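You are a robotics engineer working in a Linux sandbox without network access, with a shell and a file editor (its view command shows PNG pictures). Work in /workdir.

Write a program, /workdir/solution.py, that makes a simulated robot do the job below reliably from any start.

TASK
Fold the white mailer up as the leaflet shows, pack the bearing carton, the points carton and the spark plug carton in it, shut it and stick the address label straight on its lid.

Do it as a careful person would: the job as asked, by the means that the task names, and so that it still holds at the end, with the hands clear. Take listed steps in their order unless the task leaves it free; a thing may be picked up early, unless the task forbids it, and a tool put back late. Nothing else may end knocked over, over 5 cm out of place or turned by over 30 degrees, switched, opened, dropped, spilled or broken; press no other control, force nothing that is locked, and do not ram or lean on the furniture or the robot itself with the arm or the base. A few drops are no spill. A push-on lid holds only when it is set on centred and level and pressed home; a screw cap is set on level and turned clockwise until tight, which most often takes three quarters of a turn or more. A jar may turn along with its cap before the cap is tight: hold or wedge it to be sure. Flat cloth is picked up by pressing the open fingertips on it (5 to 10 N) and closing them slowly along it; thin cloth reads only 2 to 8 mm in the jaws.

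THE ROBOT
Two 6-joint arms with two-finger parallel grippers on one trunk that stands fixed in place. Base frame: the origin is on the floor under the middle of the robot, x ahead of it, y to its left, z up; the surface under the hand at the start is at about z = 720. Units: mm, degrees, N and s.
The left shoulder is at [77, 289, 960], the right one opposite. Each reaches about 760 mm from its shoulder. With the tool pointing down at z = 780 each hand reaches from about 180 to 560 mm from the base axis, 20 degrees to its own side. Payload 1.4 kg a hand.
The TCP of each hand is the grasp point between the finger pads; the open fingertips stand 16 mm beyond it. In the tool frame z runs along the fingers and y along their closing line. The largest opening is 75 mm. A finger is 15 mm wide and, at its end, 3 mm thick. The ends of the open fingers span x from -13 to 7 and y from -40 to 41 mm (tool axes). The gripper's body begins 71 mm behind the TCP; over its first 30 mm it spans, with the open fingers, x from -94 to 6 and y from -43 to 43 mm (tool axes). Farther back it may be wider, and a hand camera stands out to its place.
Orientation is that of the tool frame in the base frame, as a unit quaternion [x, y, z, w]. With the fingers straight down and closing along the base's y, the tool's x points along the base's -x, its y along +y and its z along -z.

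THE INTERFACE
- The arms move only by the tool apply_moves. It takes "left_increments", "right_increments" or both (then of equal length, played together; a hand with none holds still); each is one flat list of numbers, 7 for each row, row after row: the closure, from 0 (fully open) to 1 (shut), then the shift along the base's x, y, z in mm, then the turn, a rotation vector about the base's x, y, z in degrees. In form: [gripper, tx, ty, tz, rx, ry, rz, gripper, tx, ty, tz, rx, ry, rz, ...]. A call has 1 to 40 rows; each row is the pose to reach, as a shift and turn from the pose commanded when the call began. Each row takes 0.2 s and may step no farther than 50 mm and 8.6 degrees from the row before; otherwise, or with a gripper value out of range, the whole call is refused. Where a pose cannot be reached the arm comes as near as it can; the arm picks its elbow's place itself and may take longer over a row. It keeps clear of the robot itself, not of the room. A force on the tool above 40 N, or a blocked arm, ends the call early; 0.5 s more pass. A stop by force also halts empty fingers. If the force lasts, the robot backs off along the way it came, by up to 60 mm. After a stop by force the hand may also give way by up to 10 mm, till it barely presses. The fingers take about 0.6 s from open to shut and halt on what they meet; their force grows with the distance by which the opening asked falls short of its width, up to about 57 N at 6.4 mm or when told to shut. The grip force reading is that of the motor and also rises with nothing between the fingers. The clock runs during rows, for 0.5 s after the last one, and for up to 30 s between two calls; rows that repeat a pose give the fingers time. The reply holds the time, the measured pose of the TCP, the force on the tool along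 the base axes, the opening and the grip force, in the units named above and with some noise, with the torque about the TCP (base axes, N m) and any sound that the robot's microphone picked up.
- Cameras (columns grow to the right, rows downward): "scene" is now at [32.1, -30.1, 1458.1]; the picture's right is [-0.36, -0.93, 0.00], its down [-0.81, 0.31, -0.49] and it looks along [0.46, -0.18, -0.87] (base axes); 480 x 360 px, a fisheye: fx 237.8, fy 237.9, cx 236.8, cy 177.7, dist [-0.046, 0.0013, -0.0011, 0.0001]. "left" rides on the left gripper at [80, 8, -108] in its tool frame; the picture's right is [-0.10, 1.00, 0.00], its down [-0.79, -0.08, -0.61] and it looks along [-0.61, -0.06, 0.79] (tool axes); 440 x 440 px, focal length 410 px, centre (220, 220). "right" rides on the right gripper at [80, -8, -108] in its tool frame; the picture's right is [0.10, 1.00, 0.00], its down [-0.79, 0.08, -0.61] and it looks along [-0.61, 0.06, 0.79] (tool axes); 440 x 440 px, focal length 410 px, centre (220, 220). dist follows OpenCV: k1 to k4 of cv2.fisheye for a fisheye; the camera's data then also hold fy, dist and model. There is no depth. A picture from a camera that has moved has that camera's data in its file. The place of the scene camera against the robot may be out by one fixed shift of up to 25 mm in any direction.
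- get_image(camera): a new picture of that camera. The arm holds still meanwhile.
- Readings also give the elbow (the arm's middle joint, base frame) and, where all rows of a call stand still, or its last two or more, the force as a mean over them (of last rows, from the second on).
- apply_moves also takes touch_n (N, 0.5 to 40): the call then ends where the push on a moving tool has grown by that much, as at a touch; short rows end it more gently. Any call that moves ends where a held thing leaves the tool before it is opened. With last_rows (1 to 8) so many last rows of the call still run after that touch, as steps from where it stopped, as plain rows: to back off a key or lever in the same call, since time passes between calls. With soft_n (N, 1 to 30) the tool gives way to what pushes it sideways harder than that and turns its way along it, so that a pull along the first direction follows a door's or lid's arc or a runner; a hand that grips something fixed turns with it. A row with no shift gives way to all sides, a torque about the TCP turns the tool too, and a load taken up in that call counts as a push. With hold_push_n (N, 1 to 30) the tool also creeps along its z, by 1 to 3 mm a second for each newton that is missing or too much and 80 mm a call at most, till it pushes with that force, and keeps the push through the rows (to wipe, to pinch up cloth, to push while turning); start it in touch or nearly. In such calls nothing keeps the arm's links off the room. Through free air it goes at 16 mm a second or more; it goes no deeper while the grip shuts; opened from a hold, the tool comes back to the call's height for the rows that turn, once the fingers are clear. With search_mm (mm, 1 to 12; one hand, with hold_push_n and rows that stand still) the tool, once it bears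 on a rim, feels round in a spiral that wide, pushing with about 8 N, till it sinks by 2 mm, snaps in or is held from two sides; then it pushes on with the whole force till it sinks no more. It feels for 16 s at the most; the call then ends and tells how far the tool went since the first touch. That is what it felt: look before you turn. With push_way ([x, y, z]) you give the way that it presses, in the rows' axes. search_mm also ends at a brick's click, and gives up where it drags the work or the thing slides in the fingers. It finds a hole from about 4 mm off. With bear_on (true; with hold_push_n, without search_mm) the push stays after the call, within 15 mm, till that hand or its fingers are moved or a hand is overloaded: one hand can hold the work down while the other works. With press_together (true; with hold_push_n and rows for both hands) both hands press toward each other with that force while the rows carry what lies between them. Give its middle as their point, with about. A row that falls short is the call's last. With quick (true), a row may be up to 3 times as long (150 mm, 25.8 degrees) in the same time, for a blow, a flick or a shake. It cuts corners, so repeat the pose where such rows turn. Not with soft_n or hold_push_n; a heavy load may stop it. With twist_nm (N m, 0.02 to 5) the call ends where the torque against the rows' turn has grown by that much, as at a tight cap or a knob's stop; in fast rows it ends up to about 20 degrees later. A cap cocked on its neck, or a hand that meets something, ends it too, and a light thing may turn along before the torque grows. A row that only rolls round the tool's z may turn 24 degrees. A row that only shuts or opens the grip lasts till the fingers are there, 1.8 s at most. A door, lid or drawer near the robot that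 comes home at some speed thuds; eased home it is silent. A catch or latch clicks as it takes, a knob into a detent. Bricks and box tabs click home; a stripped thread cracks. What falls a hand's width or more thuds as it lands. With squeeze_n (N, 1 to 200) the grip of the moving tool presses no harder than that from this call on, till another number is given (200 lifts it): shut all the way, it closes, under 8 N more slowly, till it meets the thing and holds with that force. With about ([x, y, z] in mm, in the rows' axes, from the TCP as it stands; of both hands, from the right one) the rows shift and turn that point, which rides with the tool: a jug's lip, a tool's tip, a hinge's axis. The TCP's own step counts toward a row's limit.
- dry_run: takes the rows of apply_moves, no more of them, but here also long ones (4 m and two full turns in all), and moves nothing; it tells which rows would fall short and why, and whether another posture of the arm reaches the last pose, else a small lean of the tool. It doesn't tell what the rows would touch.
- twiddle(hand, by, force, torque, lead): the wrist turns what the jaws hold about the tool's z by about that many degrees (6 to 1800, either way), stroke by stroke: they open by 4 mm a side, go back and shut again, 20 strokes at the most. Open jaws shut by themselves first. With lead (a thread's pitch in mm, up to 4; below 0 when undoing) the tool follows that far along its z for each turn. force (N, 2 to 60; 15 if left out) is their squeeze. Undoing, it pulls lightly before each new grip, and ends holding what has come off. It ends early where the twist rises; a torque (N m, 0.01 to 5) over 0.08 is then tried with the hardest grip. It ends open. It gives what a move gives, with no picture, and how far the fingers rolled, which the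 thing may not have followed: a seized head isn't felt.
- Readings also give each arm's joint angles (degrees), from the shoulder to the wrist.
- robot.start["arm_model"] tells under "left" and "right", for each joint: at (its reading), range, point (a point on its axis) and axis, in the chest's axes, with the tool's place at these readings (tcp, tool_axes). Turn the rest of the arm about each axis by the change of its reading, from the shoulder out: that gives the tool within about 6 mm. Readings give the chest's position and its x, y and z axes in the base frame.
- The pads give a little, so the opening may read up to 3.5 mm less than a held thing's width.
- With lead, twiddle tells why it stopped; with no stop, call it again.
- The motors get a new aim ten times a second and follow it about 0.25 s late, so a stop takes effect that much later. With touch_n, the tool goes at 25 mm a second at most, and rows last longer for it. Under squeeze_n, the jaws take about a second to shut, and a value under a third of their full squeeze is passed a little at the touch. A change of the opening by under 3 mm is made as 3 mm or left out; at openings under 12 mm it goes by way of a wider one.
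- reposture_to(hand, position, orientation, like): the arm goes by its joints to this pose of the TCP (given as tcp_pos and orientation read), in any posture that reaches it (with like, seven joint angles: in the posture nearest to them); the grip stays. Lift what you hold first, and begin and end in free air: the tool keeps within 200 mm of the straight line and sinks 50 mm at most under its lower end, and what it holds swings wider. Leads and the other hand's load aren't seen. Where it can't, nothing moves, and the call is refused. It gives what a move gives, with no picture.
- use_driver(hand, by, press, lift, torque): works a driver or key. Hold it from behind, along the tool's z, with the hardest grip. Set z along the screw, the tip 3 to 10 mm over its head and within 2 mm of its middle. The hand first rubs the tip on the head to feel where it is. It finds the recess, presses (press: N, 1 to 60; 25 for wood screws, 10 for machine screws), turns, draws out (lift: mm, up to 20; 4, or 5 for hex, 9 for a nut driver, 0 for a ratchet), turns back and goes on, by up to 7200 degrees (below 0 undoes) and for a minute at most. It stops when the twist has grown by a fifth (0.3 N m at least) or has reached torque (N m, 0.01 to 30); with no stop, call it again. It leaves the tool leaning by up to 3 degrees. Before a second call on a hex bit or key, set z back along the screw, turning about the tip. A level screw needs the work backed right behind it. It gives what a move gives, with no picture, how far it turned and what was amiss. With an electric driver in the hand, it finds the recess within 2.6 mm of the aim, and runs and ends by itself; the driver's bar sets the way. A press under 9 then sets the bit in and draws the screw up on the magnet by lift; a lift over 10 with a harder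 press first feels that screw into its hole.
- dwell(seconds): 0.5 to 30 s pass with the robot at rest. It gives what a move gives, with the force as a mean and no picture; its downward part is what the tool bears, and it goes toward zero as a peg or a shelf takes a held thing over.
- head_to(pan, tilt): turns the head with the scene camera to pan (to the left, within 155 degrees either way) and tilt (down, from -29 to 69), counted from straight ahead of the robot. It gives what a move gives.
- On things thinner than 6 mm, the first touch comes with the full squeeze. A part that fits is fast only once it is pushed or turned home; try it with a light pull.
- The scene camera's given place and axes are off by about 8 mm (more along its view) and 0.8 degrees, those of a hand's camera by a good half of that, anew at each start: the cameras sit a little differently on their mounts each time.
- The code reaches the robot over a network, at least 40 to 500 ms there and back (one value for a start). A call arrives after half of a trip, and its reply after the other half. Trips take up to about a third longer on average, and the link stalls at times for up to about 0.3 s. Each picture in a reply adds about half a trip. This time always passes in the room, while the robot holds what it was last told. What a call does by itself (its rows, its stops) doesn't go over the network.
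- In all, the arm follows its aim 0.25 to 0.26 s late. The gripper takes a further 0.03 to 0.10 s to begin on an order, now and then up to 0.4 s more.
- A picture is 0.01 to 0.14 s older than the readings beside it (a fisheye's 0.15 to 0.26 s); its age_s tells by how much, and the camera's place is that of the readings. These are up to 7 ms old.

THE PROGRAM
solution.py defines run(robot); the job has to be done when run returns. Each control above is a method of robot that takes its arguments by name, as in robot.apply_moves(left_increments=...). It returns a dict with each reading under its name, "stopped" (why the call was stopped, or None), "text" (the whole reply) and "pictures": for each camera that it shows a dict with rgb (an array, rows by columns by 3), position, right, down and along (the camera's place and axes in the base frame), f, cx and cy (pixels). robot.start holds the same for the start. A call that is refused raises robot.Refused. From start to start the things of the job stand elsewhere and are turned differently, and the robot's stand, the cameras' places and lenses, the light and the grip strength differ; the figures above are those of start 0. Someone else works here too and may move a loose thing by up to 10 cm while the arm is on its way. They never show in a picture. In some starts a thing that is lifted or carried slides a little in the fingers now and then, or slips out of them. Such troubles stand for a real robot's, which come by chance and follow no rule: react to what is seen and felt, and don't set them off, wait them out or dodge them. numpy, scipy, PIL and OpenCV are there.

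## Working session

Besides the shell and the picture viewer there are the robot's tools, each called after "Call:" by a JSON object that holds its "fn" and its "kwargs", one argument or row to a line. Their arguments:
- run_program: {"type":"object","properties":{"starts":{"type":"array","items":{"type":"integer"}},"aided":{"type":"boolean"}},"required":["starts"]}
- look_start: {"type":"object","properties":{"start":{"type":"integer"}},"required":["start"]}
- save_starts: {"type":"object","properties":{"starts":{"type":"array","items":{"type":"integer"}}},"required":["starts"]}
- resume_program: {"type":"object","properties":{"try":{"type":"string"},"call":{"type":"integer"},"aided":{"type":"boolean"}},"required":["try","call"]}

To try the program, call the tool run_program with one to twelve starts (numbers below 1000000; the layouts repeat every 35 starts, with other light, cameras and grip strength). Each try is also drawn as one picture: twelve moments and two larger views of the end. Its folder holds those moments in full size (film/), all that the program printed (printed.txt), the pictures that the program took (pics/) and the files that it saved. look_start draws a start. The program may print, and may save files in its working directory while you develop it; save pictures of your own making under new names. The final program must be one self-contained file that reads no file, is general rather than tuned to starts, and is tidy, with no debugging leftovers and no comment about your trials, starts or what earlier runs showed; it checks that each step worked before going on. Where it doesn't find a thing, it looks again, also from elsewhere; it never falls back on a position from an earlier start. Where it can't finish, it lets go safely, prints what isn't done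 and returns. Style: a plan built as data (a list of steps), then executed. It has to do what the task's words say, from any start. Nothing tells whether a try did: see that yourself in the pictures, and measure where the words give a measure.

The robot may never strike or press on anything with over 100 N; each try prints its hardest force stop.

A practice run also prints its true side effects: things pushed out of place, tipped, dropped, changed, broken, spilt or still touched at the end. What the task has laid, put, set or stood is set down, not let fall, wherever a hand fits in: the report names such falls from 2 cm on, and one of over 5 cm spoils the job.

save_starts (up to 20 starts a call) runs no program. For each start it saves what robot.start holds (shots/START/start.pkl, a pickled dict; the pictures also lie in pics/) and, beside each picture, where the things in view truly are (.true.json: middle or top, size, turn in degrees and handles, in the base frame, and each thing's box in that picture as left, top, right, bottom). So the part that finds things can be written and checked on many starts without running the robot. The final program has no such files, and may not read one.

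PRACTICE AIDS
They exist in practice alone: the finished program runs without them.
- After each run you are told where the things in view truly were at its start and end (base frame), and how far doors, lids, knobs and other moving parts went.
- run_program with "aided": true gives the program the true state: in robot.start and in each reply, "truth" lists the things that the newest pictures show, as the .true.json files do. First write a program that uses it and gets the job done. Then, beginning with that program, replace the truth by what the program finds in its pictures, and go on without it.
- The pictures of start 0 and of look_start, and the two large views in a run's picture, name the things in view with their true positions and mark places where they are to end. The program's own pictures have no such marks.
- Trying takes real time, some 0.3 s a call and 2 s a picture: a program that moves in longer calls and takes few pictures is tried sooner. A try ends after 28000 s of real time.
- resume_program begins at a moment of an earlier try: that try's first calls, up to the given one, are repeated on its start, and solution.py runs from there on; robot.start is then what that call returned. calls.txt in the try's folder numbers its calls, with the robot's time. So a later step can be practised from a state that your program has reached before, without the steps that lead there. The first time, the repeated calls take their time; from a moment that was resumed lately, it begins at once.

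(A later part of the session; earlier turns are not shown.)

```bash
cd /workdir; cat src/a_geom.py src/b_arm.py src/b_box.py
```

```text
"""Fold a roll-end mailer, pack three cartons in it, shut it and stick the label on its lid.

Lengths are in mm, angles in degrees. A pose is a 4 x 4 matrix. The mailer's frame has its origin
on the table under the middle of the floor panel, x to the mailer's right and y toward its lid.
"""
import re

import cv2
import numpy as np
from scipy.ndimage import map_coordinates
from scipy.optimize import least_squares
from scipy.spatial.transform import Rotation

TABLE = 720.0
CARD = 2.8
UP = np.array([0.0, 0.0, 1.0])


class Failed(Exception):
    """A step could not be done."""


# ---------------------------------------------------------------- geometry

def unit(v):
    v = np.asarray(v, float)
    return v / np.linalg.norm(v, axis=-1, keepdims=True)


def wrap(angle):
    return (angle + 180.0) % 360.0 - 180.0


def cos(angle):
    return np.cos(np.radians(angle))


def sin(angle):
    return np.sin(np.radians(angle))


def shift(x=0.0, y=0.0, z=0.0):
    T = np.eye(4)
    T[:3, 3] = x, y, z
    return T


def turn(axis, angle):
    T = np.eye(4)
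    i, j = (axis + 1) % 3, (axis + 2) % 3
    T[i, i] = T[j, j] = cos(angle)
    T[j, i] = sin(angle)
    T[i, j] = -T[j, i]
    return T


def rx(angle):
    return turn(0, angle)


def ry(angle):
    return turn(1, angle)


def rz(angle):
    return turn(2, angle)


def nudge(v):
    """The pose given by a shift v[:3] and a rotation vector v[3:]."""
    T = shift(*v[:3])
    T[:3, :3] = cv2.Rodrigues(np.radians(np.asarray(v[3:6], float)))[0]
    return T


def rotvec(R):
    return Rotation.from_matrix(R[:3, :3]).as_rotvec(degrees=True)


def inv(T):
    I = np.eye(4)
    I[:3, :3] = T[:3, :3].T
    I[:3, 3] = -I[:3, :3] @ T[:3, 3]
    return I


def apply(T, points):
    return np.asarray(points, float) @ T[:3, :3].T + T[:3, 3]


def rotate(T, vectors):
    return np.asarray(vectors, float) @ T[:3, :3].T


def yaw_of(T):
    return np.degrees(np.arctan2(T[1, 0], T[0, 0]))


def on_table(x, y, yaw):
    return shift(x, y, TABLE) @ rz(yaw)


def blend(A, B, s):
    """The pose at the share s of the way from A to B."""
    T = nudge(np.r_[0, 0, 0, s * rotvec(B @ inv(A))]) @ A
    T[:3, 3] = A[:3, 3] + s * (B[:3, 3] - A[:3, 3])
    return T


def gap(A, B):
    """The distance and the angle between two poses."""
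    return np.linalg.norm(A[:3, 3] - B[:3, 3]), np.linalg.norm(rotvec(B @ inv(A)))


def tool(point, along, camera_side):
    """The pose of the fingertips at point, with the fingers running along the given direction."""
    z = unit(along)
    x = unit(np.asarray(camera_side, float) - z * np.dot(camera_side, z))
    T = shift(*point)
    T[:3, :3] = np.c_[x, np.cross(z, x), z]
    return T


# ---------------------------------------------------------------- arms

JOINT_RANGE = np.array([[-148, 173], [-88, 118], [2, 175], [-88, 88], [2, 178], [-118, 118]], float)
FRICTION = np.array([0.28, 1.08, 0.68, 0.6, 0.62, 0.62])     # how far each joint trails its aim
STIFFNESS = np.array([80.0, 80.0, 80.0, 10.0, 10.0, 10.0])   # N m / rad
YIELD = 0.6                                                  # the share of the sag that a push causes too
OPEN = 75.0
TIP = shift(1, 0, 16)                                        # between the fingertips, from the TCP
FLANGE = shift(166.3, 0, -44) @ ry(90)

# What an arm's readings are off by, and how far that may be: joint zeros, sag under the arm's own
# weight, the place and lean of its foot, and the seat of its camera.
ZERO, SAG, FOOT, MOUNT, GEAR = slice(0, 6), slice(6, 12), slice(12, 18), slice(18, 24), slice(24, 30)
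ARM_MEAN = np.r_[np.zeros(6), 0, 0.07, 0.15, 1.0, 2.0, 0.5, np.zeros(4), -1.0, 0, np.zeros(12)]
ARM_SPREAD = np.r_[1.5, 1.5, 1.5, 3, 3, 3, 0.01, 0.05, 0.15, 0.5, 0.8, 0.5, 8, 5, 4, 0.5, 0.6, 0.01,
                   6, 4, 8, 0.6, 0.6, 0.6, 0.4, 0.2, 0.3, 0.3, 0.5, 0.1]


def chain(side, q):
    """The TCP's pose, and a point on each joint's axis and that axis, for the joint angles q."""
    links = ((shift(60, 300 * side, 960), 2, -side, q[0]), (shift(20), 1, 1, q[1]),
             (shift(z=264), 1, 1, q[2] - 90), (shift(245, 0, 60), 1, 1, q[3]),
             (shift(74), 2, side, q[4] - 90), (np.eye(4), 0, -side, q[5]))
    T, points, axes = np.eye(4), [], []
    for link, axis, sign, angle in links:
        T = T @ link @ turn(axis, sign * angle)
        points.append(T[:3, 3])
        axes.append(sign * T[:3, axis])
    return T @ FLANGE, np.array(points), np.array(axes)


def joints_for(side, T):
    """The joint angles for a TCP pose, and the room left to the nearest limit (below 0: out of reach)."""
    wrist = apply(T, [-44, 0, -166.3]) - [60, 300 * side, 960]
    swing = np.degrees(np.arctan2(wrist[1], wrist[0]))
    z, wrist = rotate(rz(-swing), [T[:3, 2], wrist])
    q5 = 90 + side * np.degrees(np.arcsin(np.clip(z[1], -1, 1)))
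    pitch = wrap(np.degrees(np.arctan2(-z[2], z[0])) - 90) + 90
    x, y = wrist[0] - 20 - 74 * cos(pitch), wrist[2] + 74 * sin(pitch)
    upper, fore, span = 264.0, np.hypot(245, 60), np.hypot(x, y)
    bend = np.arccos(np.clip((span ** 2 - upper ** 2 - fore ** 2) / (2 * upper * fore), -1, 1))
    q2 = np.degrees(np.arctan2(x, y) - np.arctan2(fore * np.sin(bend), upper + fore * np.cos(bend)))
    q3 = np.degrees(bend + np.arctan2(60, 245))
    roll = inv(rz(swing) @ ry(pitch) @ rz(side * (q5 - 90))) @ T @ ry(-90)
    q = np.array([-side * swing, q2, q3, pitch - q2 - q3 + 90, q5,
                  -side * np.degrees(np.arctan2(roll[2, 1], roll[1, 1]))])
    return q, min((q - JOINT_RANGE[:, 0]).min(), (JOINT_RANGE[:, 1] - q).min(), upper + fore - span)


def pose_of(position, *axes):
    T = shift(*position)
    u, _, v = np.linalg.svd(np.array(axes, float).T)
    T[:3, :3] = u @ v
    return T


class Arm:
    """One arm: its readings, what it was last told, and where its fingertips truly are."""

    def __init__(self, name, reply):
        self.name, self.side = name, 1 if name == "left" else -1
        self.errors = ARM_MEAN.copy()
        self.read(reply)
        picture = reply["pictures"][name]
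        self.lens = inv(chain(self.side, self.q)[0]) @ pose_of(
            picture["position"], picture["right"], picture["down"], picture["along"])
        self.aim = self.q.copy()        # the joint angles last commanded
        self.lead = np.zeros(6)         # the part of the aim that overcomes the joints' friction
        self.goal = self.q.copy()       # the readings wanted
        self.push = np.zeros(6)         # the force and the torque (N mm) wanted at the fingertips
        self.extra = np.zeros(3)        # the part of that force that keeps them on their path
        self.width = self.opening

    def read(self, reply):
        if self.name + "_joint angles" in reply:
            self.q = np.delete(np.array(reply[self.name + "_joint angles"], float), 2)
            self.opening = reply[self.name + "_opening"]
            self.grip_force = reply[self.name + "_finger_force"]
            self.force = np.array(reply.get(self.name + "_mean force", reply[self.name + "_force"]), float)

    def bent(self, q, errors):
        """How far the links stand from the readings q."""
        T, points, axes = chain(self.side, q)
        weights = ((8.0, apply(T, [-35, 0, -120]), 6), (10.0, (points[2] + points[3]) / 2, 3), (5.0, points[3], 3))
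        load = sum((np.arange(6) < reach) * (axes * np.cross(at - points, -newtons * UP)).sum(1)
                   for newtons, at, reach in weights) / 1000
        return errors[ZERO] + errors[SAG] * load + errors[GEAR] * (q - [30, 25, 90, 50, 90, 0]) / 60

    def foot(self, errors):
        shoulder = shift(60, 300 * self.side, 960)
        return shoulder @ nudge(errors[FOOT]) @ inv(shoulder)

    def tcp(self, q, errors):
        return self.foot(errors) @ chain(self.side, q + self.bent(q, errors))[0]

    def camera(self, q, errors):
        return self.tcp(q, errors) @ self.lens @ nudge(errors[MOUNT])

    def tip_at(self, q):
        return self.tcp(q, self.errors) @ TIP

    @property
    def tip(self):
        torque = np.radians(self.aim - self.lead - self.q) * STIFFNESS
        return self.tip_at(self.q - YIELD * self.errors[SAG] * torque)

    @property
    def wanted(self):
        return self.tip_at(self.goal)

    def solve(self, tip):
        """The readings at which the fingertips truly have this pose, and the room left to the limits."""
        true, room = joints_for(self.side, inv(self.foot(self.errors)) @ tip @ inv(TIP))
        q = true - self.bent(true - self.errors[ZERO], self.errors)
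        return q, min(room, (q - JOINT_RANGE[:, 0]).min(), (JOINT_RANGE[:, 1] - q).min())

    def give(self, q, push):
        """How far the joints' aim has to lie beyond q for the fingertips to push with this force and torque."""
        T, points, axes = chain(self.side, q)
        torque = (axes * (np.cross((T @ TIP)[:3, 3] - points, push[:3]) + push[3:])).sum(1) / 1000
        return np.degrees(torque / STIFFNESS) + YIELD * self.errors[SAG] * torque

    def softness(self):
        """How far the fingertips give way, in mm for each newton, as a 3 x 3 matrix."""
        return np.array([self.tip_at(self.goal + self.give(self.goal, push))[:3, 3] - self.wanted[:3, 3]
                         for push in np.eye(6)[:3]]).T


class Way:
    """A stretch of one hand's motion: where it ends, and its opening and push there."""

    def __init__(self, tip=None, width=None, push=None, joints=None, loose=(0, 0, 0)):
        self.tip, self.width, self.joints = tip, width, joints
        self.firm = np.eye(3) - np.outer(loose, loose)      # follow lets the push alone rule along loose
        self.push = None if push is None else np.r_[push, np.zeros(6 - len(push))]


class Rig:
    """The robot's two arms, moved so that the true fingertips follow given paths."""

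    def __init__(self, robot):
        self.robot = robot
        self.left, self.right = Arm("left", robot.start), Arm("right", robot.start)
        self.arms = (self.left, self.right)
        self.heard = ""

    def call(self, control, **arguments):
        reply = getattr(self.robot, control)(**arguments)
        for arm in self.arms:
            arm.read(reply)
        self.heard += str(reply.get("sound", ""))
        return reply

    def wait(self, seconds=0.5):
        self.call("dwell", seconds=seconds)

    def send(self, aims, **options):
        """Plays rows of (joint aims, opening) for one or both arms."""
        arms, rows = list(aims), list(zip(*aims.values()))
        while rows:
            last, played = [(arm.aim, arm.width) for arm in arms], []
            for number, row in enumerate(rows):
                steps = max(max(np.divide(gap(chain(arm.side, a[0])[0], chain(arm.side, b[0])[0]), (45, 7.5)))
                            for arm, a, b in zip(arms, last, row))
                for s in np.linspace(0, 1, int(steps) + 2)[1:]:
                    played.append((number + (s == 1), [(a[0] + s * (b[0] - a[0]), b[1]) for a, b in zip(last, row)]))
                last = row
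            played, increments = played[:40], {}
            for k, arm in enumerate(arms):
                origin, flat = chain(arm.side, arm.aim)[0], []
                for _, row in played:
                    arm.aim, arm.width = row[k]
                    T = chain(arm.side, arm.aim)[0]
                    flat += [1 - arm.width / OPEN, *(T[:3, 3] - origin[:3, 3]), *rotvec(T @ inv(origin))]
                increments[arm.name + "_increments"] = [float(v) for v in flat]
            reply = self.call("apply_moves", **increments, **options)
            trouble = reply["stopped"] or next((key for key in reply if "out of reach" in key), None)
            if trouble:
                for arm in arms:
                    arm.aim = arm.q.copy()
                if "left the tool" not in trouble:
                    raise Failed("a move was cut short: " + trouble)
                played = played[:int(re.search(r"row (\d+)", trouble).group(1))]
            rows = rows[min(played[-1][0], len(rows) - bool(trouble)):]

    def move(self, paths, speed=120.0, **options):
        """Moves one or both hands through lists of Ways, stretch by stretch in step."""
        paths = {arm: [w if isinstance(w, Way) else Way(w) for w in ways] for arm, ways in paths.items()}
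        aims = {arm: [] for arm in paths}
        state = {arm: (arm.goal, arm.width, arm.push, arm.lead) for arm in paths}
        for k in range(max(map(len, paths.values()))):
            ways = {arm: ways[k] if k < len(ways) else Way() for arm, ways in paths.items()}
            count = max(self.rows_for(arm, state[arm], way, speed) for arm, way in ways.items())
            for arm, way in ways.items():
                q0, width0, push0, lead = state[arm]
                width = width0 if way.width is None else way.width
                push = push0 if way.push is None else way.push
                q, begin = q0, arm.tip_at(q0)
                for s in np.arange(1, count + 1) / count:
                    last = q
                    if way.joints is not None:
                        q = q0 + s * (way.joints - q0)
                    elif way.tip is not None:
                        q, room = arm.solve(blend(begin, way.tip, s))
                        if room < 1.5:
                            raise Failed("the %s hand can't reach %s" % (arm.name, way.tip[:3, 3].round()))
                    lead = np.clip(lead + 12 * (q - last), -FRICTION, FRICTION)
                    aims[arm].append((q + lead + arm.give(q, push0 + s * (push - push0)),
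                                      width0 + s * (width - width0)))
                state[arm] = q, width, push, lead
        for arm in paths:
            arm.goal, _, arm.push, arm.lead = state[arm]
            arm.extra = arm.extra * arm.push.any()
        self.send(aims, **options)

    def follow(self, paths, most=6.0, speed=80.0, **options):
        """As move, but with up to so many newtons more, where the work holds the fingertips off their path."""
        for k in range(max(map(len, paths.values()))):
            step = {}
            for arm, ways in paths.items():
                way = ways[min(k, len(ways) - 1)]
                way = way if isinstance(way, Way) else Way(way)
                extra = way.firm @ (arm.extra + 0.8 * np.linalg.solve(
                    way.firm @ arm.softness() @ way.firm + np.eye(3), (arm.wanted - arm.tip)[:3, 3]))
                arm.extra = extra * min(1.0, most / max(np.linalg.norm(extra), 1e-6))
                step[arm] = [Way(way.tip, way.width, np.r_[arm.extra, 0, 0, 0] + (0 if way.push is None else way.push))]
            self.move(step, speed, **options)

    @staticmethod
    def rows_for(arm, state, way, speed):
        q0, width, push, _ = state
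        begin = arm.tip_at(q0)
        end = way.tip if way.tip is not None else begin if way.joints is None else arm.tip_at(way.joints)
        distance, angle = gap(begin, end)
        swing = np.abs(arm.solve(end)[0] - q0).max()
        rows = max(distance / (0.2 * speed), max(angle, swing) / min(0.05 * speed, 5.0))
        if way.joints is not None:
            rows = max(rows, np.abs(way.joints - q0)[:3].sum() / (0.025 * speed))
        if way.width is not None:
            rows = max(rows, abs(way.width - width) / (0.4 * speed))
        if way.push is not None:
            rows = max(rows, np.linalg.norm((way.push - push) / [2, 2, 2, 150, 150, 150]))
        return max(1, int(np.ceil(rows)))

    def settle(self, *arms, within=0.8, tries=4):
        """Trims the aim of free hands till the readings are the wanted ones."""
        for _ in range(tries):
            self.wait()
            aims = {}
            for arm in arms:
                distance, angle = gap(arm.tip, arm.wanted)
                if distance > within or angle > within:
                    miss = arm.goal - arm.q
                    onward = np.sign(miss) == np.sign(arm.lead)
                    trimmed = np.where(onward, arm.lead + miss, np.sign(miss) * 0.85 * FRICTION)
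                    arm.lead = np.where(np.abs(miss) > 0.12, np.clip(trimmed, -3, 3), arm.lead)
                    aims[arm] = [(arm.goal + arm.lead + arm.give(arm.goal, arm.push), arm.width)]
            if not aims:
                return
            self.send(aims)


# ---------------------------------------------------------------- the mailer

def mirrored(half):
    return list(half) + [(-x, y) for x, y in half[::-1] if x]


def flipped(outline, sx=1, sy=1):
    return [(sx * x, sy * y) for x, y in outline[::sx * sy]]


def list_panels():
    """Each panel of the flat blank: its parent, a point of its crease, the way it runs from there, its outline."""
    panels = {
        "floor": (None, None, None, mirrored([(103.3, -61.5), (103.3, 61.5)])),
        "front": ("floor", (0, -61.5), (0, -1), mirrored(
            [(0, -111.5), (4, -112.3), (7.2, -114.5), (9.3, -118), (10, -122.3), (99.8, -122.3), (99.8, -61.5)])),
        "back": ("floor", (0, 61.5), (0, 1), mirrored([(99.8, 61.5), (99.8, 122.4)])),
        "lid": ("back", (0, 122.4), (0, 1), mirrored([(92, 122.4), (92, 242.4)])),
        "tuck": ("lid", (0, 242.4), (0, 1), mirrored(
            [(87.8, 242.4), (87.8, 277), (86.3, 283.5), (82, 290), (76, 294.8), (68, 297.3)]))}
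    ear = [(99.8, 64.3), (153.7, 64.3), (157.6, 68), (157.6, 104.2), (133, 118.4), (99.8, 120.7)]
    for side, s in (("left", -1), ("right", 1)):
        for name, parent, x, outline in (
                ("front ear", "front", 99.8, flipped(ear, 1, -1)), ("back ear", "back", 99.8, ear),
                ("outer", "floor", 103.3, [(103.3, -63.3), (164.3, -63.3), (164.3, 63.3), (103.3, 63.3)]),
                ("top", side + " outer", 164.3, [(164.3, -59), (171.1, -59), (171.1, 59), (164.3, 59)]),
                ("inner", side + " top", 171.1, [(171.1, -59), (230.3, -56), (230.3, 56), (171.1, 59)]),
                ("wing", "lid", 92, [(92, 123.5), (97, 123.5), (101, 126.7), (109, 130.6), (115.3, 135.3), (121.7, 141.5),
                                     (133.6, 157), (144.2, 176), (144.2, 217.7), (92, 235.8)])):
            panels[side + " " + name] = parent, (s * x, 0), (s, 0), flipped(outline, s)
    return panels


PANELS = list_panels()


def flat_crease(name):
    """A frame on a panel's crease in the flat blank: x runs out along the panel, z to the mailer's inside."""
    _, point, way, _ = PANELS[name]
    return shift(*point, CARD / 2) @ rz(np.degrees(np.arctan2(way[1], way[0])))


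def folded(name, angles):
    """The pose that takes a panel's points from the flat blank to their place with the creases at these angles."""
    if PANELS[name][0] is None:
        return np.eye(4)
    return crease(name, angles) @ ry(-angles.get(name, 0.0)) @ inv(flat_crease(name))


def crease(name, angles):
    """Where that frame of a panel's crease is with the other creases at these angles."""
    return folded(PANELS[name][0], angles) @ flat_crease(name)
```

```bash
cd /workdir; cat src/c_see.py src/d_cal.py src/e_job.py
```

```text
# ---------------------------------------------------------------- pictures

class View:
    """A picture with the pose of the camera that took it."""

    def __init__(self, picture):
        self.rgb = picture["rgb"].astype(np.float32)
        self.pose = pose_of(picture["position"], picture["right"], picture["down"], picture["along"])
        self.focal = np.array([picture["f"], picture.get("fy", picture["f"])])
        self.centre = np.array([picture["cx"], picture["cy"]]) - 0.5
        self.fisheye = picture.get("dist")
        self.free = np.ones(self.rgb.shape[:2], np.float32)     # 0 where the hand hides the room

    def project(self, points, pose=None):
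        p = apply(inv(self.pose if pose is None else pose), points)
        if self.fisheye is None:
            return p[..., :2] / np.maximum(p[..., 2:], 1e-3) * self.focal + self.centre
        radius = np.maximum(np.hypot(p[..., 0], p[..., 1]), 1e-9)
        angle = np.arctan2(radius, p[..., 2])
        bent = angle * np.polyval([*self.fisheye[::-1], 1], angle ** 2)
        return p[..., :2] * (bent / radius)[..., None] * self.focal + self.centre

    def plan(self, frame, xs, ys, image=None):
        """The picture as seen square on to the plane z = 0 of frame: rows run along ys, columns along xs."""
        x, y = np.meshgrid(xs, ys)
        uv = self.project(apply(frame, np.stack([x, y, 0 * x], -1))).astype(np.float32)
        return cv2.remap(self.rgb if image is None else image, uv[..., 0], uv[..., 1], cv2.INTER_LINEAR)


def sample(image, uv):
    return map_coordinates(image, [uv[..., 1], uv[..., 0]], order=1, cval=0.0)


def blur(image, sigma):
    return cv2.GaussianBlur(np.asarray(image, np.float32), (0, 0), sigma)


def edge_points(polygon, step=4.0, closed=True):
    """Points along a counter-clockwise outline in the plane z = 0, and the outward normals there."""
    polygon = np.asarray(polygon, float)
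    points, normals = [], []
    for a, b in zip(polygon if closed else polygon[:-1], np.roll(polygon, -1, 0)):
        count = int(np.linalg.norm(b - a) / step)
        for s in (np.arange(count) + 0.5) / max(count, 1):
            points.append([*(a + s * (b - a)), 0])
            normals.append([*unit([(b - a)[1], (a - b)[0]]), 0])
    return np.array(points), np.array(normals)


BLANK = mirrored([
    (0, -111.5), (4, -112.3), (7.2, -114.5), (9.3, -118), (10, -122.3), (99.5, -122.3), (100, -120.5), (133, -118),
    (157.6, -104.1), (157.6, -68), (153.7, -64.3), (153.7, -63.3), (165, -63.3), (165, -59), (230.3, -56), (230.3, -44),
    (233, -43), (233, -22), (230.3, -21), (230.3, 21), (233, 22), (233, 43), (230.3, 44), (230.3, 56), (165, 59.2),
    (165, 63.3), (153.7, 63.3), (153.7, 64.3), (157.6, 68), (157.6, 104.3), (133, 118.7), (101, 120.8), (100, 122.4),
    (97, 123.5), (101, 126.7), (109, 130.6), (115.3, 135.3), (121.7, 141.5), (133.6, 157), (144.2, 176), (144.2, 217.7),
    (94, 235.2), (93.5, 242.5), (87.8, 242.5), (87.8, 277), (86.3, 283.5), (82, 290), (76, 294.8), (68, 297.3), (0, 297.3)])
SLOTS = [[(x - 1.9, y - 12.3), (x - 1.9, y + 12.3), (x + 1.9, y + 12.3), (x + 1.9, y - 12.3)]
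         for x in (-96.5, 96.5) for y in (-32, 32)]
BLANK_EDGE, BLANK_NORMAL = (np.vstack(part) for part in zip(*map(edge_points, [BLANK] + SLOTS)))
BLANK_EDGE[:, 2] = CARD


def whiteness(view):
    """About 1 on white card and about 0.3 on the table."""
    blue = blur(view.rgb[..., 2], 0.7)
    return blue / np.percentile(blue[view.free > 0], 90 if view.fisheye is None else 95)


def find_edges(view, image, points, normals, reach, least=0.15, pose=None):
    """Seeks, across each model edge, the steepest outward fall of image: which are found, where, and the way across."""
    uv = view.project(points, pose)
    across = unit(view.project(points + normals[0], pose) - uv + 1e-9)
    along = unit(view.project(points + normals[1], pose) - uv + 1e-9)
    across = unit(across - along * (across * along).sum(1, keepdims=True) + 1e-9)
    steps = np.arange(-reach - 1, reach + 1.01, 0.25)
    line = uv[:, None] + across[:, None] * steps[:, None]
    profile = sample(image, line)
    fall = profile[:, :-8] - profile[:, 8:]
    best = fall.argmax(1)
    found = (fall.max(1) > least) & (sample(view.free, line).min(1) > 0.99) & (best > 0) & (best < fall.shape[1] - 1)
    return found, uv + across * steps[4:-4][best][:, None], across


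def fit_edges(view, image, model, x, spread, reaches, least=0.15):
    """Fits the parameters x of model(x) -> (points, (normals, tangents)) to the edges in a picture.

    Gives the parameters, the information on them and the share of the visible edge that fits.
    """
    prior = np.array(x, float)
    for reach in reaches:
        points, normals = model(x)
        found, seen, across = find_edges(view, image, points, normals, reach, least)
        if found.sum() < 12:
            return prior, np.zeros((len(x), len(x))), 0.0

        def misses(x):
            return ((view.project(model(x)[0][found]) - seen[found]) * across[found]).sum(1)

        for _ in range(3):
            miss = misses(x)
            slope = np.array([misses(x + d) - miss for d in np.eye(len(x)) * 0.01]).T / 0.01
            weight = 1 / (1 + (miss / (0.25 * reach)) ** 2)
            information = slope.T @ (weight[:, None] * slope)
            x = x - np.linalg.solve(information + np.diag(spread ** -2.0),
                                    slope.T @ (weight * miss) + (x - prior) / spread ** 2)
    visible = sample(view.free, view.project(model(x)[0])) > 0.99
    return x, information, (np.abs(misses(x)) < 1).sum() / max(visible.sum(), 1)


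def blank_model(frame_of):
    def model(x):
        T = frame_of(x)
        return apply(T, BLANK_EDGE), (rotate(T, BLANK_NORMAL), rotate(T, np.cross(UP, BLANK_NORMAL)))
    return model


def find_blank(view):
    """The flat blank's frame from a scene picture, and the share of its outline that is seen there."""
    pitch = 5.0
    xs, ys = np.arange(-150, 1101, pitch), np.arange(-650, 751, pitch)
    white = whiteness(view)
    plan = view.plan(shift(z=TABLE), xs, ys, np.clip((white - 0.45) * 6, 0, 1))
    half, best = 66, (-np.inf,)
    for yaw in range(-180, 180, 4):
        inside = np.zeros((2 * half + 1,) * 2, np.float32)
        corners = np.array(BLANK) @ rz(yaw)[:2, :2].T / pitch + half
        cv2.fillPoly(inside, [np.round(corners * 8).astype(np.int32)], 1.0, shift=3)
        scores = cv2.matchTemplate(plan, blur(inside, 0.8) - blur(inside, 3), cv2.TM_CCORR)
        _, score, _, (i, j) = cv2.minMaxLoc(scores)
        best = max(best, (score, xs[i + half], ys[j + half], yaw))
    x, _, share = fit_edges(view, white, blank_model(lambda x: on_table(*x)), np.array(best[1:], float),
                            np.array([20.0, 20, 5]), (5, 4, 3, 3))
    return on_table(*x), share


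def match_blank(view, frame, search):
    """Where the blank seems to lie for this view's camera pose: its frame, the information on it, the share seen."""
    white = whiteness(view)
    pivot = view.pose[:3, 3] + view.pose[:3, 2] * (TABLE - view.pose[2, 3]) / min(view.pose[2, 2], -0.5)
    frame_of = lambda x: shift(*pivot) @ nudge(x) @ shift(*-pivot) @ frame
    x, best = np.zeros(6), -np.inf
    soft = blur(np.clip((white - 0.45) * 5, 0, 1), 2)
    grid = np.arange(-search, search + 1, 3.0)
    shifts = np.array([(a, b, 0) for a in grid for b in grid])
    for yaw in np.arange(-int(search / 7.5), int(search / 7.5) + 1) * 1.5:
        points, (normals, _) = blank_model(frame_of)(np.r_[np.zeros(5), yaw])
        outer, inner = (view.project((points + d * normals)[::3] + shifts[:, None]) for d in (3, -3))
        scores = ((sample(soft, inner) - sample(soft, outer)) * sample(view.free, outer) * sample(view.free, inner)).sum(1)
        if scores.max() > best:
            best, x = scores.max(), np.r_[shifts[scores.argmax()], 0, 0, yaw]
    reaches = (14, 10, 7, 5, 3, 2, 2) if view.fisheye is None else (4, 3, 3, 2, 2)
    x, _, _ = fit_edges(view, white, blank_model(frame_of), x, np.array([50.0, 50, 30, 8, 8, 8]), reaches)
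    frame = frame_of(x)
    _, information, share = fit_edges(view, white, blank_model(lambda x: frame @ nudge(x)), np.zeros(6), np.ones(6), (2,))
    return frame, information, share


# ---------------------------------------------------------------- calibration

class Survey:
    """Works out the errors of the arms and cameras from pictures of the flat blank."""

    def __init__(self, arms):
        self.arms = arms
        self.places = []            # x, y and yaw of the blank, each time that it has lain still
        self.sightings = []
        self.tips = {}              # where each hand's camera shows its open fingertips
        self.scene_error = np.zeros(6)

    def add(self, arm, view, given, frame, information):
        """Notes a sighting by an arm's camera, or by the scene camera, whose pose is read as given."""
        slack = np.diag([0.5, 0.5, 0.5, 0.15, 0.15, 0.15]) ** 2
        weight = np.linalg.cholesky(np.linalg.inv(np.linalg.inv(information + 1e-4 * np.eye(6)) + slack)).T
        self.sightings.append((arm, given, inv(view.pose) @ frame, weight, len(self.places) - 1))

    def solve(self):
        count = len(ARM_MEAN)
        for_arm = {arm: slice(k * count, (k + 1) * count) for k, arm in enumerate(self.arms)}
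        scene, places = slice(2 * count, 2 * count + 6), slice(2 * count + 6, None)
        mean = np.r_[ARM_MEAN, ARM_MEAN, np.zeros(6)]
        spread = np.r_[ARM_SPREAD, ARM_SPREAD, 14, 14, 16, 0.8, 0.8, 0.8]

        def misses(x, sighting):
            arm, given, seen, weight, place = sighting
            camera = given @ nudge(x[scene]) if arm is None else arm.camera(given, x[for_arm[arm]])
            T = inv(camera @ seen) @ on_table(*x[places][3 * place:3 * place + 3])
            return weight @ np.r_[T[:3, 3], rotvec(T)]

        def tip_misses(x, arm):
            view, pixels = self.tips[arm]
            return (view.project(OPEN_TIPS, arm.lens @ nudge(x[for_arm[arm]][MOUNT])) - pixels).ravel() / 1.2

        x = np.r_[self.arms[0].errors, self.arms[1].errors, self.scene_error, np.ravel(self.places)]
        index = np.arange(len(x))
        terms = [(misses, s, np.r_[index[scene if s[0] is None else for_arm[s[0]]], index[places][3 * s[4]:3 * s[4] + 3]])
                 for s in self.sightings] + [(tip_misses, arm, index[for_arm[arm]][MOUNT]) for arm in self.tips]
        for _ in range(3):
            normal = np.diag(np.r_[spread ** -2.0, np.full(len(x) - len(spread), 1e-6)])
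            gradient = np.r_[(x[:len(mean)] - mean) / spread ** 2, np.zeros(len(x) - len(spread))]
            sizes = []
            for function, item, used in terms:
                miss = function(x, item)
                slope = np.array([function(x + 0.01 * (index == k), item) - miss for k in used]).T / 0.01
                weight = 1 / np.sqrt(1 + miss @ miss / 25)
                normal[np.ix_(used, used)] += weight * slope.T @ slope
                gradient[used] += weight * slope.T @ miss
                sizes.append(np.linalg.norm(miss))
            x = x - np.linalg.solve(normal, gradient)
        for arm in self.arms:
            arm.errors = x[for_arm[arm]]
        self.scene_error, self.places = x[scene], list(x[places].reshape(-1, 3))
        return np.array(sizes)


def find_tips(views):
    """The pixels of the two fingertips, from pictures of one hand's camera with its fingers open."""
    bright = blur(np.max([v.rgb[..., 0] / np.percentile(v.rgb[..., 0], 90) for v in views], 0), 0.7)
    dark = cv2.morphologyEx((bright < 0.62).astype(np.uint8), cv2.MORPH_OPEN, np.ones((3, 3)))
    labels = cv2.connectedComponents(dark)[1]
    hand = (dark > 0) & np.isin(labels, labels[-40])
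    tips = []
    for first in (0, hand.shape[1] // 2):
        rows, columns = np.nonzero(hand[:, first:first + hand.shape[1] // 2])
        tips.append([first + columns[rows <= rows.min() + 3].mean(), rows.min() - 0.5])
    return np.array(tips), hand


OPEN_TIPS = np.array([[5.5, -39.5, 16], [5.5, 39.5, 16]])


# ---------------------------------------------------------------- the job

HEAD = dict(pan=0.0, tilt=58.0)


class Job:
    """The robot, and what it knows of the things on the table."""

    def __init__(self, robot):
        self.rig = Rig(robot)
        self.left, self.right = self.arms = self.rig.arms
        self.survey = Survey(self.arms)
        self.masks = {}
        self.frame = None           # the mailer's

    def look(self, arm=None):
        """A picture from an arm's camera or from the scene camera, with its corrected pose."""
        name = arm.name if arm else "scene"
        self.rig.wait()
        view = View(self.rig.call("get_image", camera=name)["pictures"][name])
        if arm:
            view.given, view.pose = arm.q, arm.camera(arm.q, arm.errors)
            view.free = self.masks.get(arm, view.free)
        else:
            view.given, view.pose = view.pose, view.pose @ nudge(self.survey.scene_error)
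        return view

    def swing(self, targets, speed=200.0):
        """Takes hands through free air, by their joints, to the given poses."""
        self.rig.move({arm: [Way(joints=arm.solve(tip)[0])] for arm, tip in targets.items()}, speed)

    def park(self, *arms):
        self.swing({arm: tool((230, 500 * arm.side, 930), -UP, rotate(rz(45 * arm.side), (-1, 0, 0))) for arm in arms})

    def survey_poses(self, arm, count):
        """Varied poses, well over the table, from which a hand's camera sees the blank."""
        random, poses = np.random.default_rng(0), []
        while len(poses) < count:
            T = rz(random.uniform(-80, 20) * arm.side) @ ry(180 - random.uniform(-20, 45)) @ rx(random.uniform(-25, 25))
            T = T @ rz(random.uniform(-100, 100))
            camera = T @ inv(TIP) @ arm.lens
            target = apply(self.frame, [random.uniform(-130, 130), random.uniform(-60, 170), 0])
            T[:3, 3] = target - rotate(camera, [0, -0.2, 1]) * random.uniform(230, 340) - camera[:3, 3]
            q, room = arm.solve(T)
            if room > 12 and camera[2, 2] < -0.55 and T[2, 3] > TABLE + 115 and 230 < T[0, 3] < 620:
                poses.append(q)
        route = [arm.goal]
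        while poses:
            route.append(poses.pop(int(np.argmin([np.abs(q - route[-1]).max() for q in poses]))))
        return route[1:]

    def calibrate(self):
        self.rig.call("head_to", **HEAD)
        self.park(*self.arms)
        view = self.look()
        self.frame, share = find_blank(view)
        self.survey.places.append([*self.frame[:2, 3], yaw_of(self.frame)])
        self.survey.add(None, view, view.given, *match_blank(view, self.frame, 3)[:2])
        for arm in self.arms:
            views = []
            for q in self.survey_poses(arm, 10):
                self.rig.move({arm: [Way(joints=q, width=OPEN)]}, 200)
                views.append(self.look(arm))
            self.park(arm)
            tips, hand = find_tips(views)
            self.survey.tips[arm] = views[0], tips
            self.masks[arm] = 1 - cv2.dilate(hand.astype(np.float32), np.ones((7, 7)))
            for k, view in enumerate(views):
                view.free, view.pose = self.masks[arm], arm.camera(view.given, arm.errors)
                frame, information, share = match_blank(view, on_table(*self.survey.places[-1]), 45 if k < 3 else 15)
                if share > 0.7:
                    self.survey.add(arm, view, view.given, frame, information)
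                    sizes = self.survey.solve()
        print(sizes.round(1))
        self.frame = on_table(*self.survey.places[-1])
```

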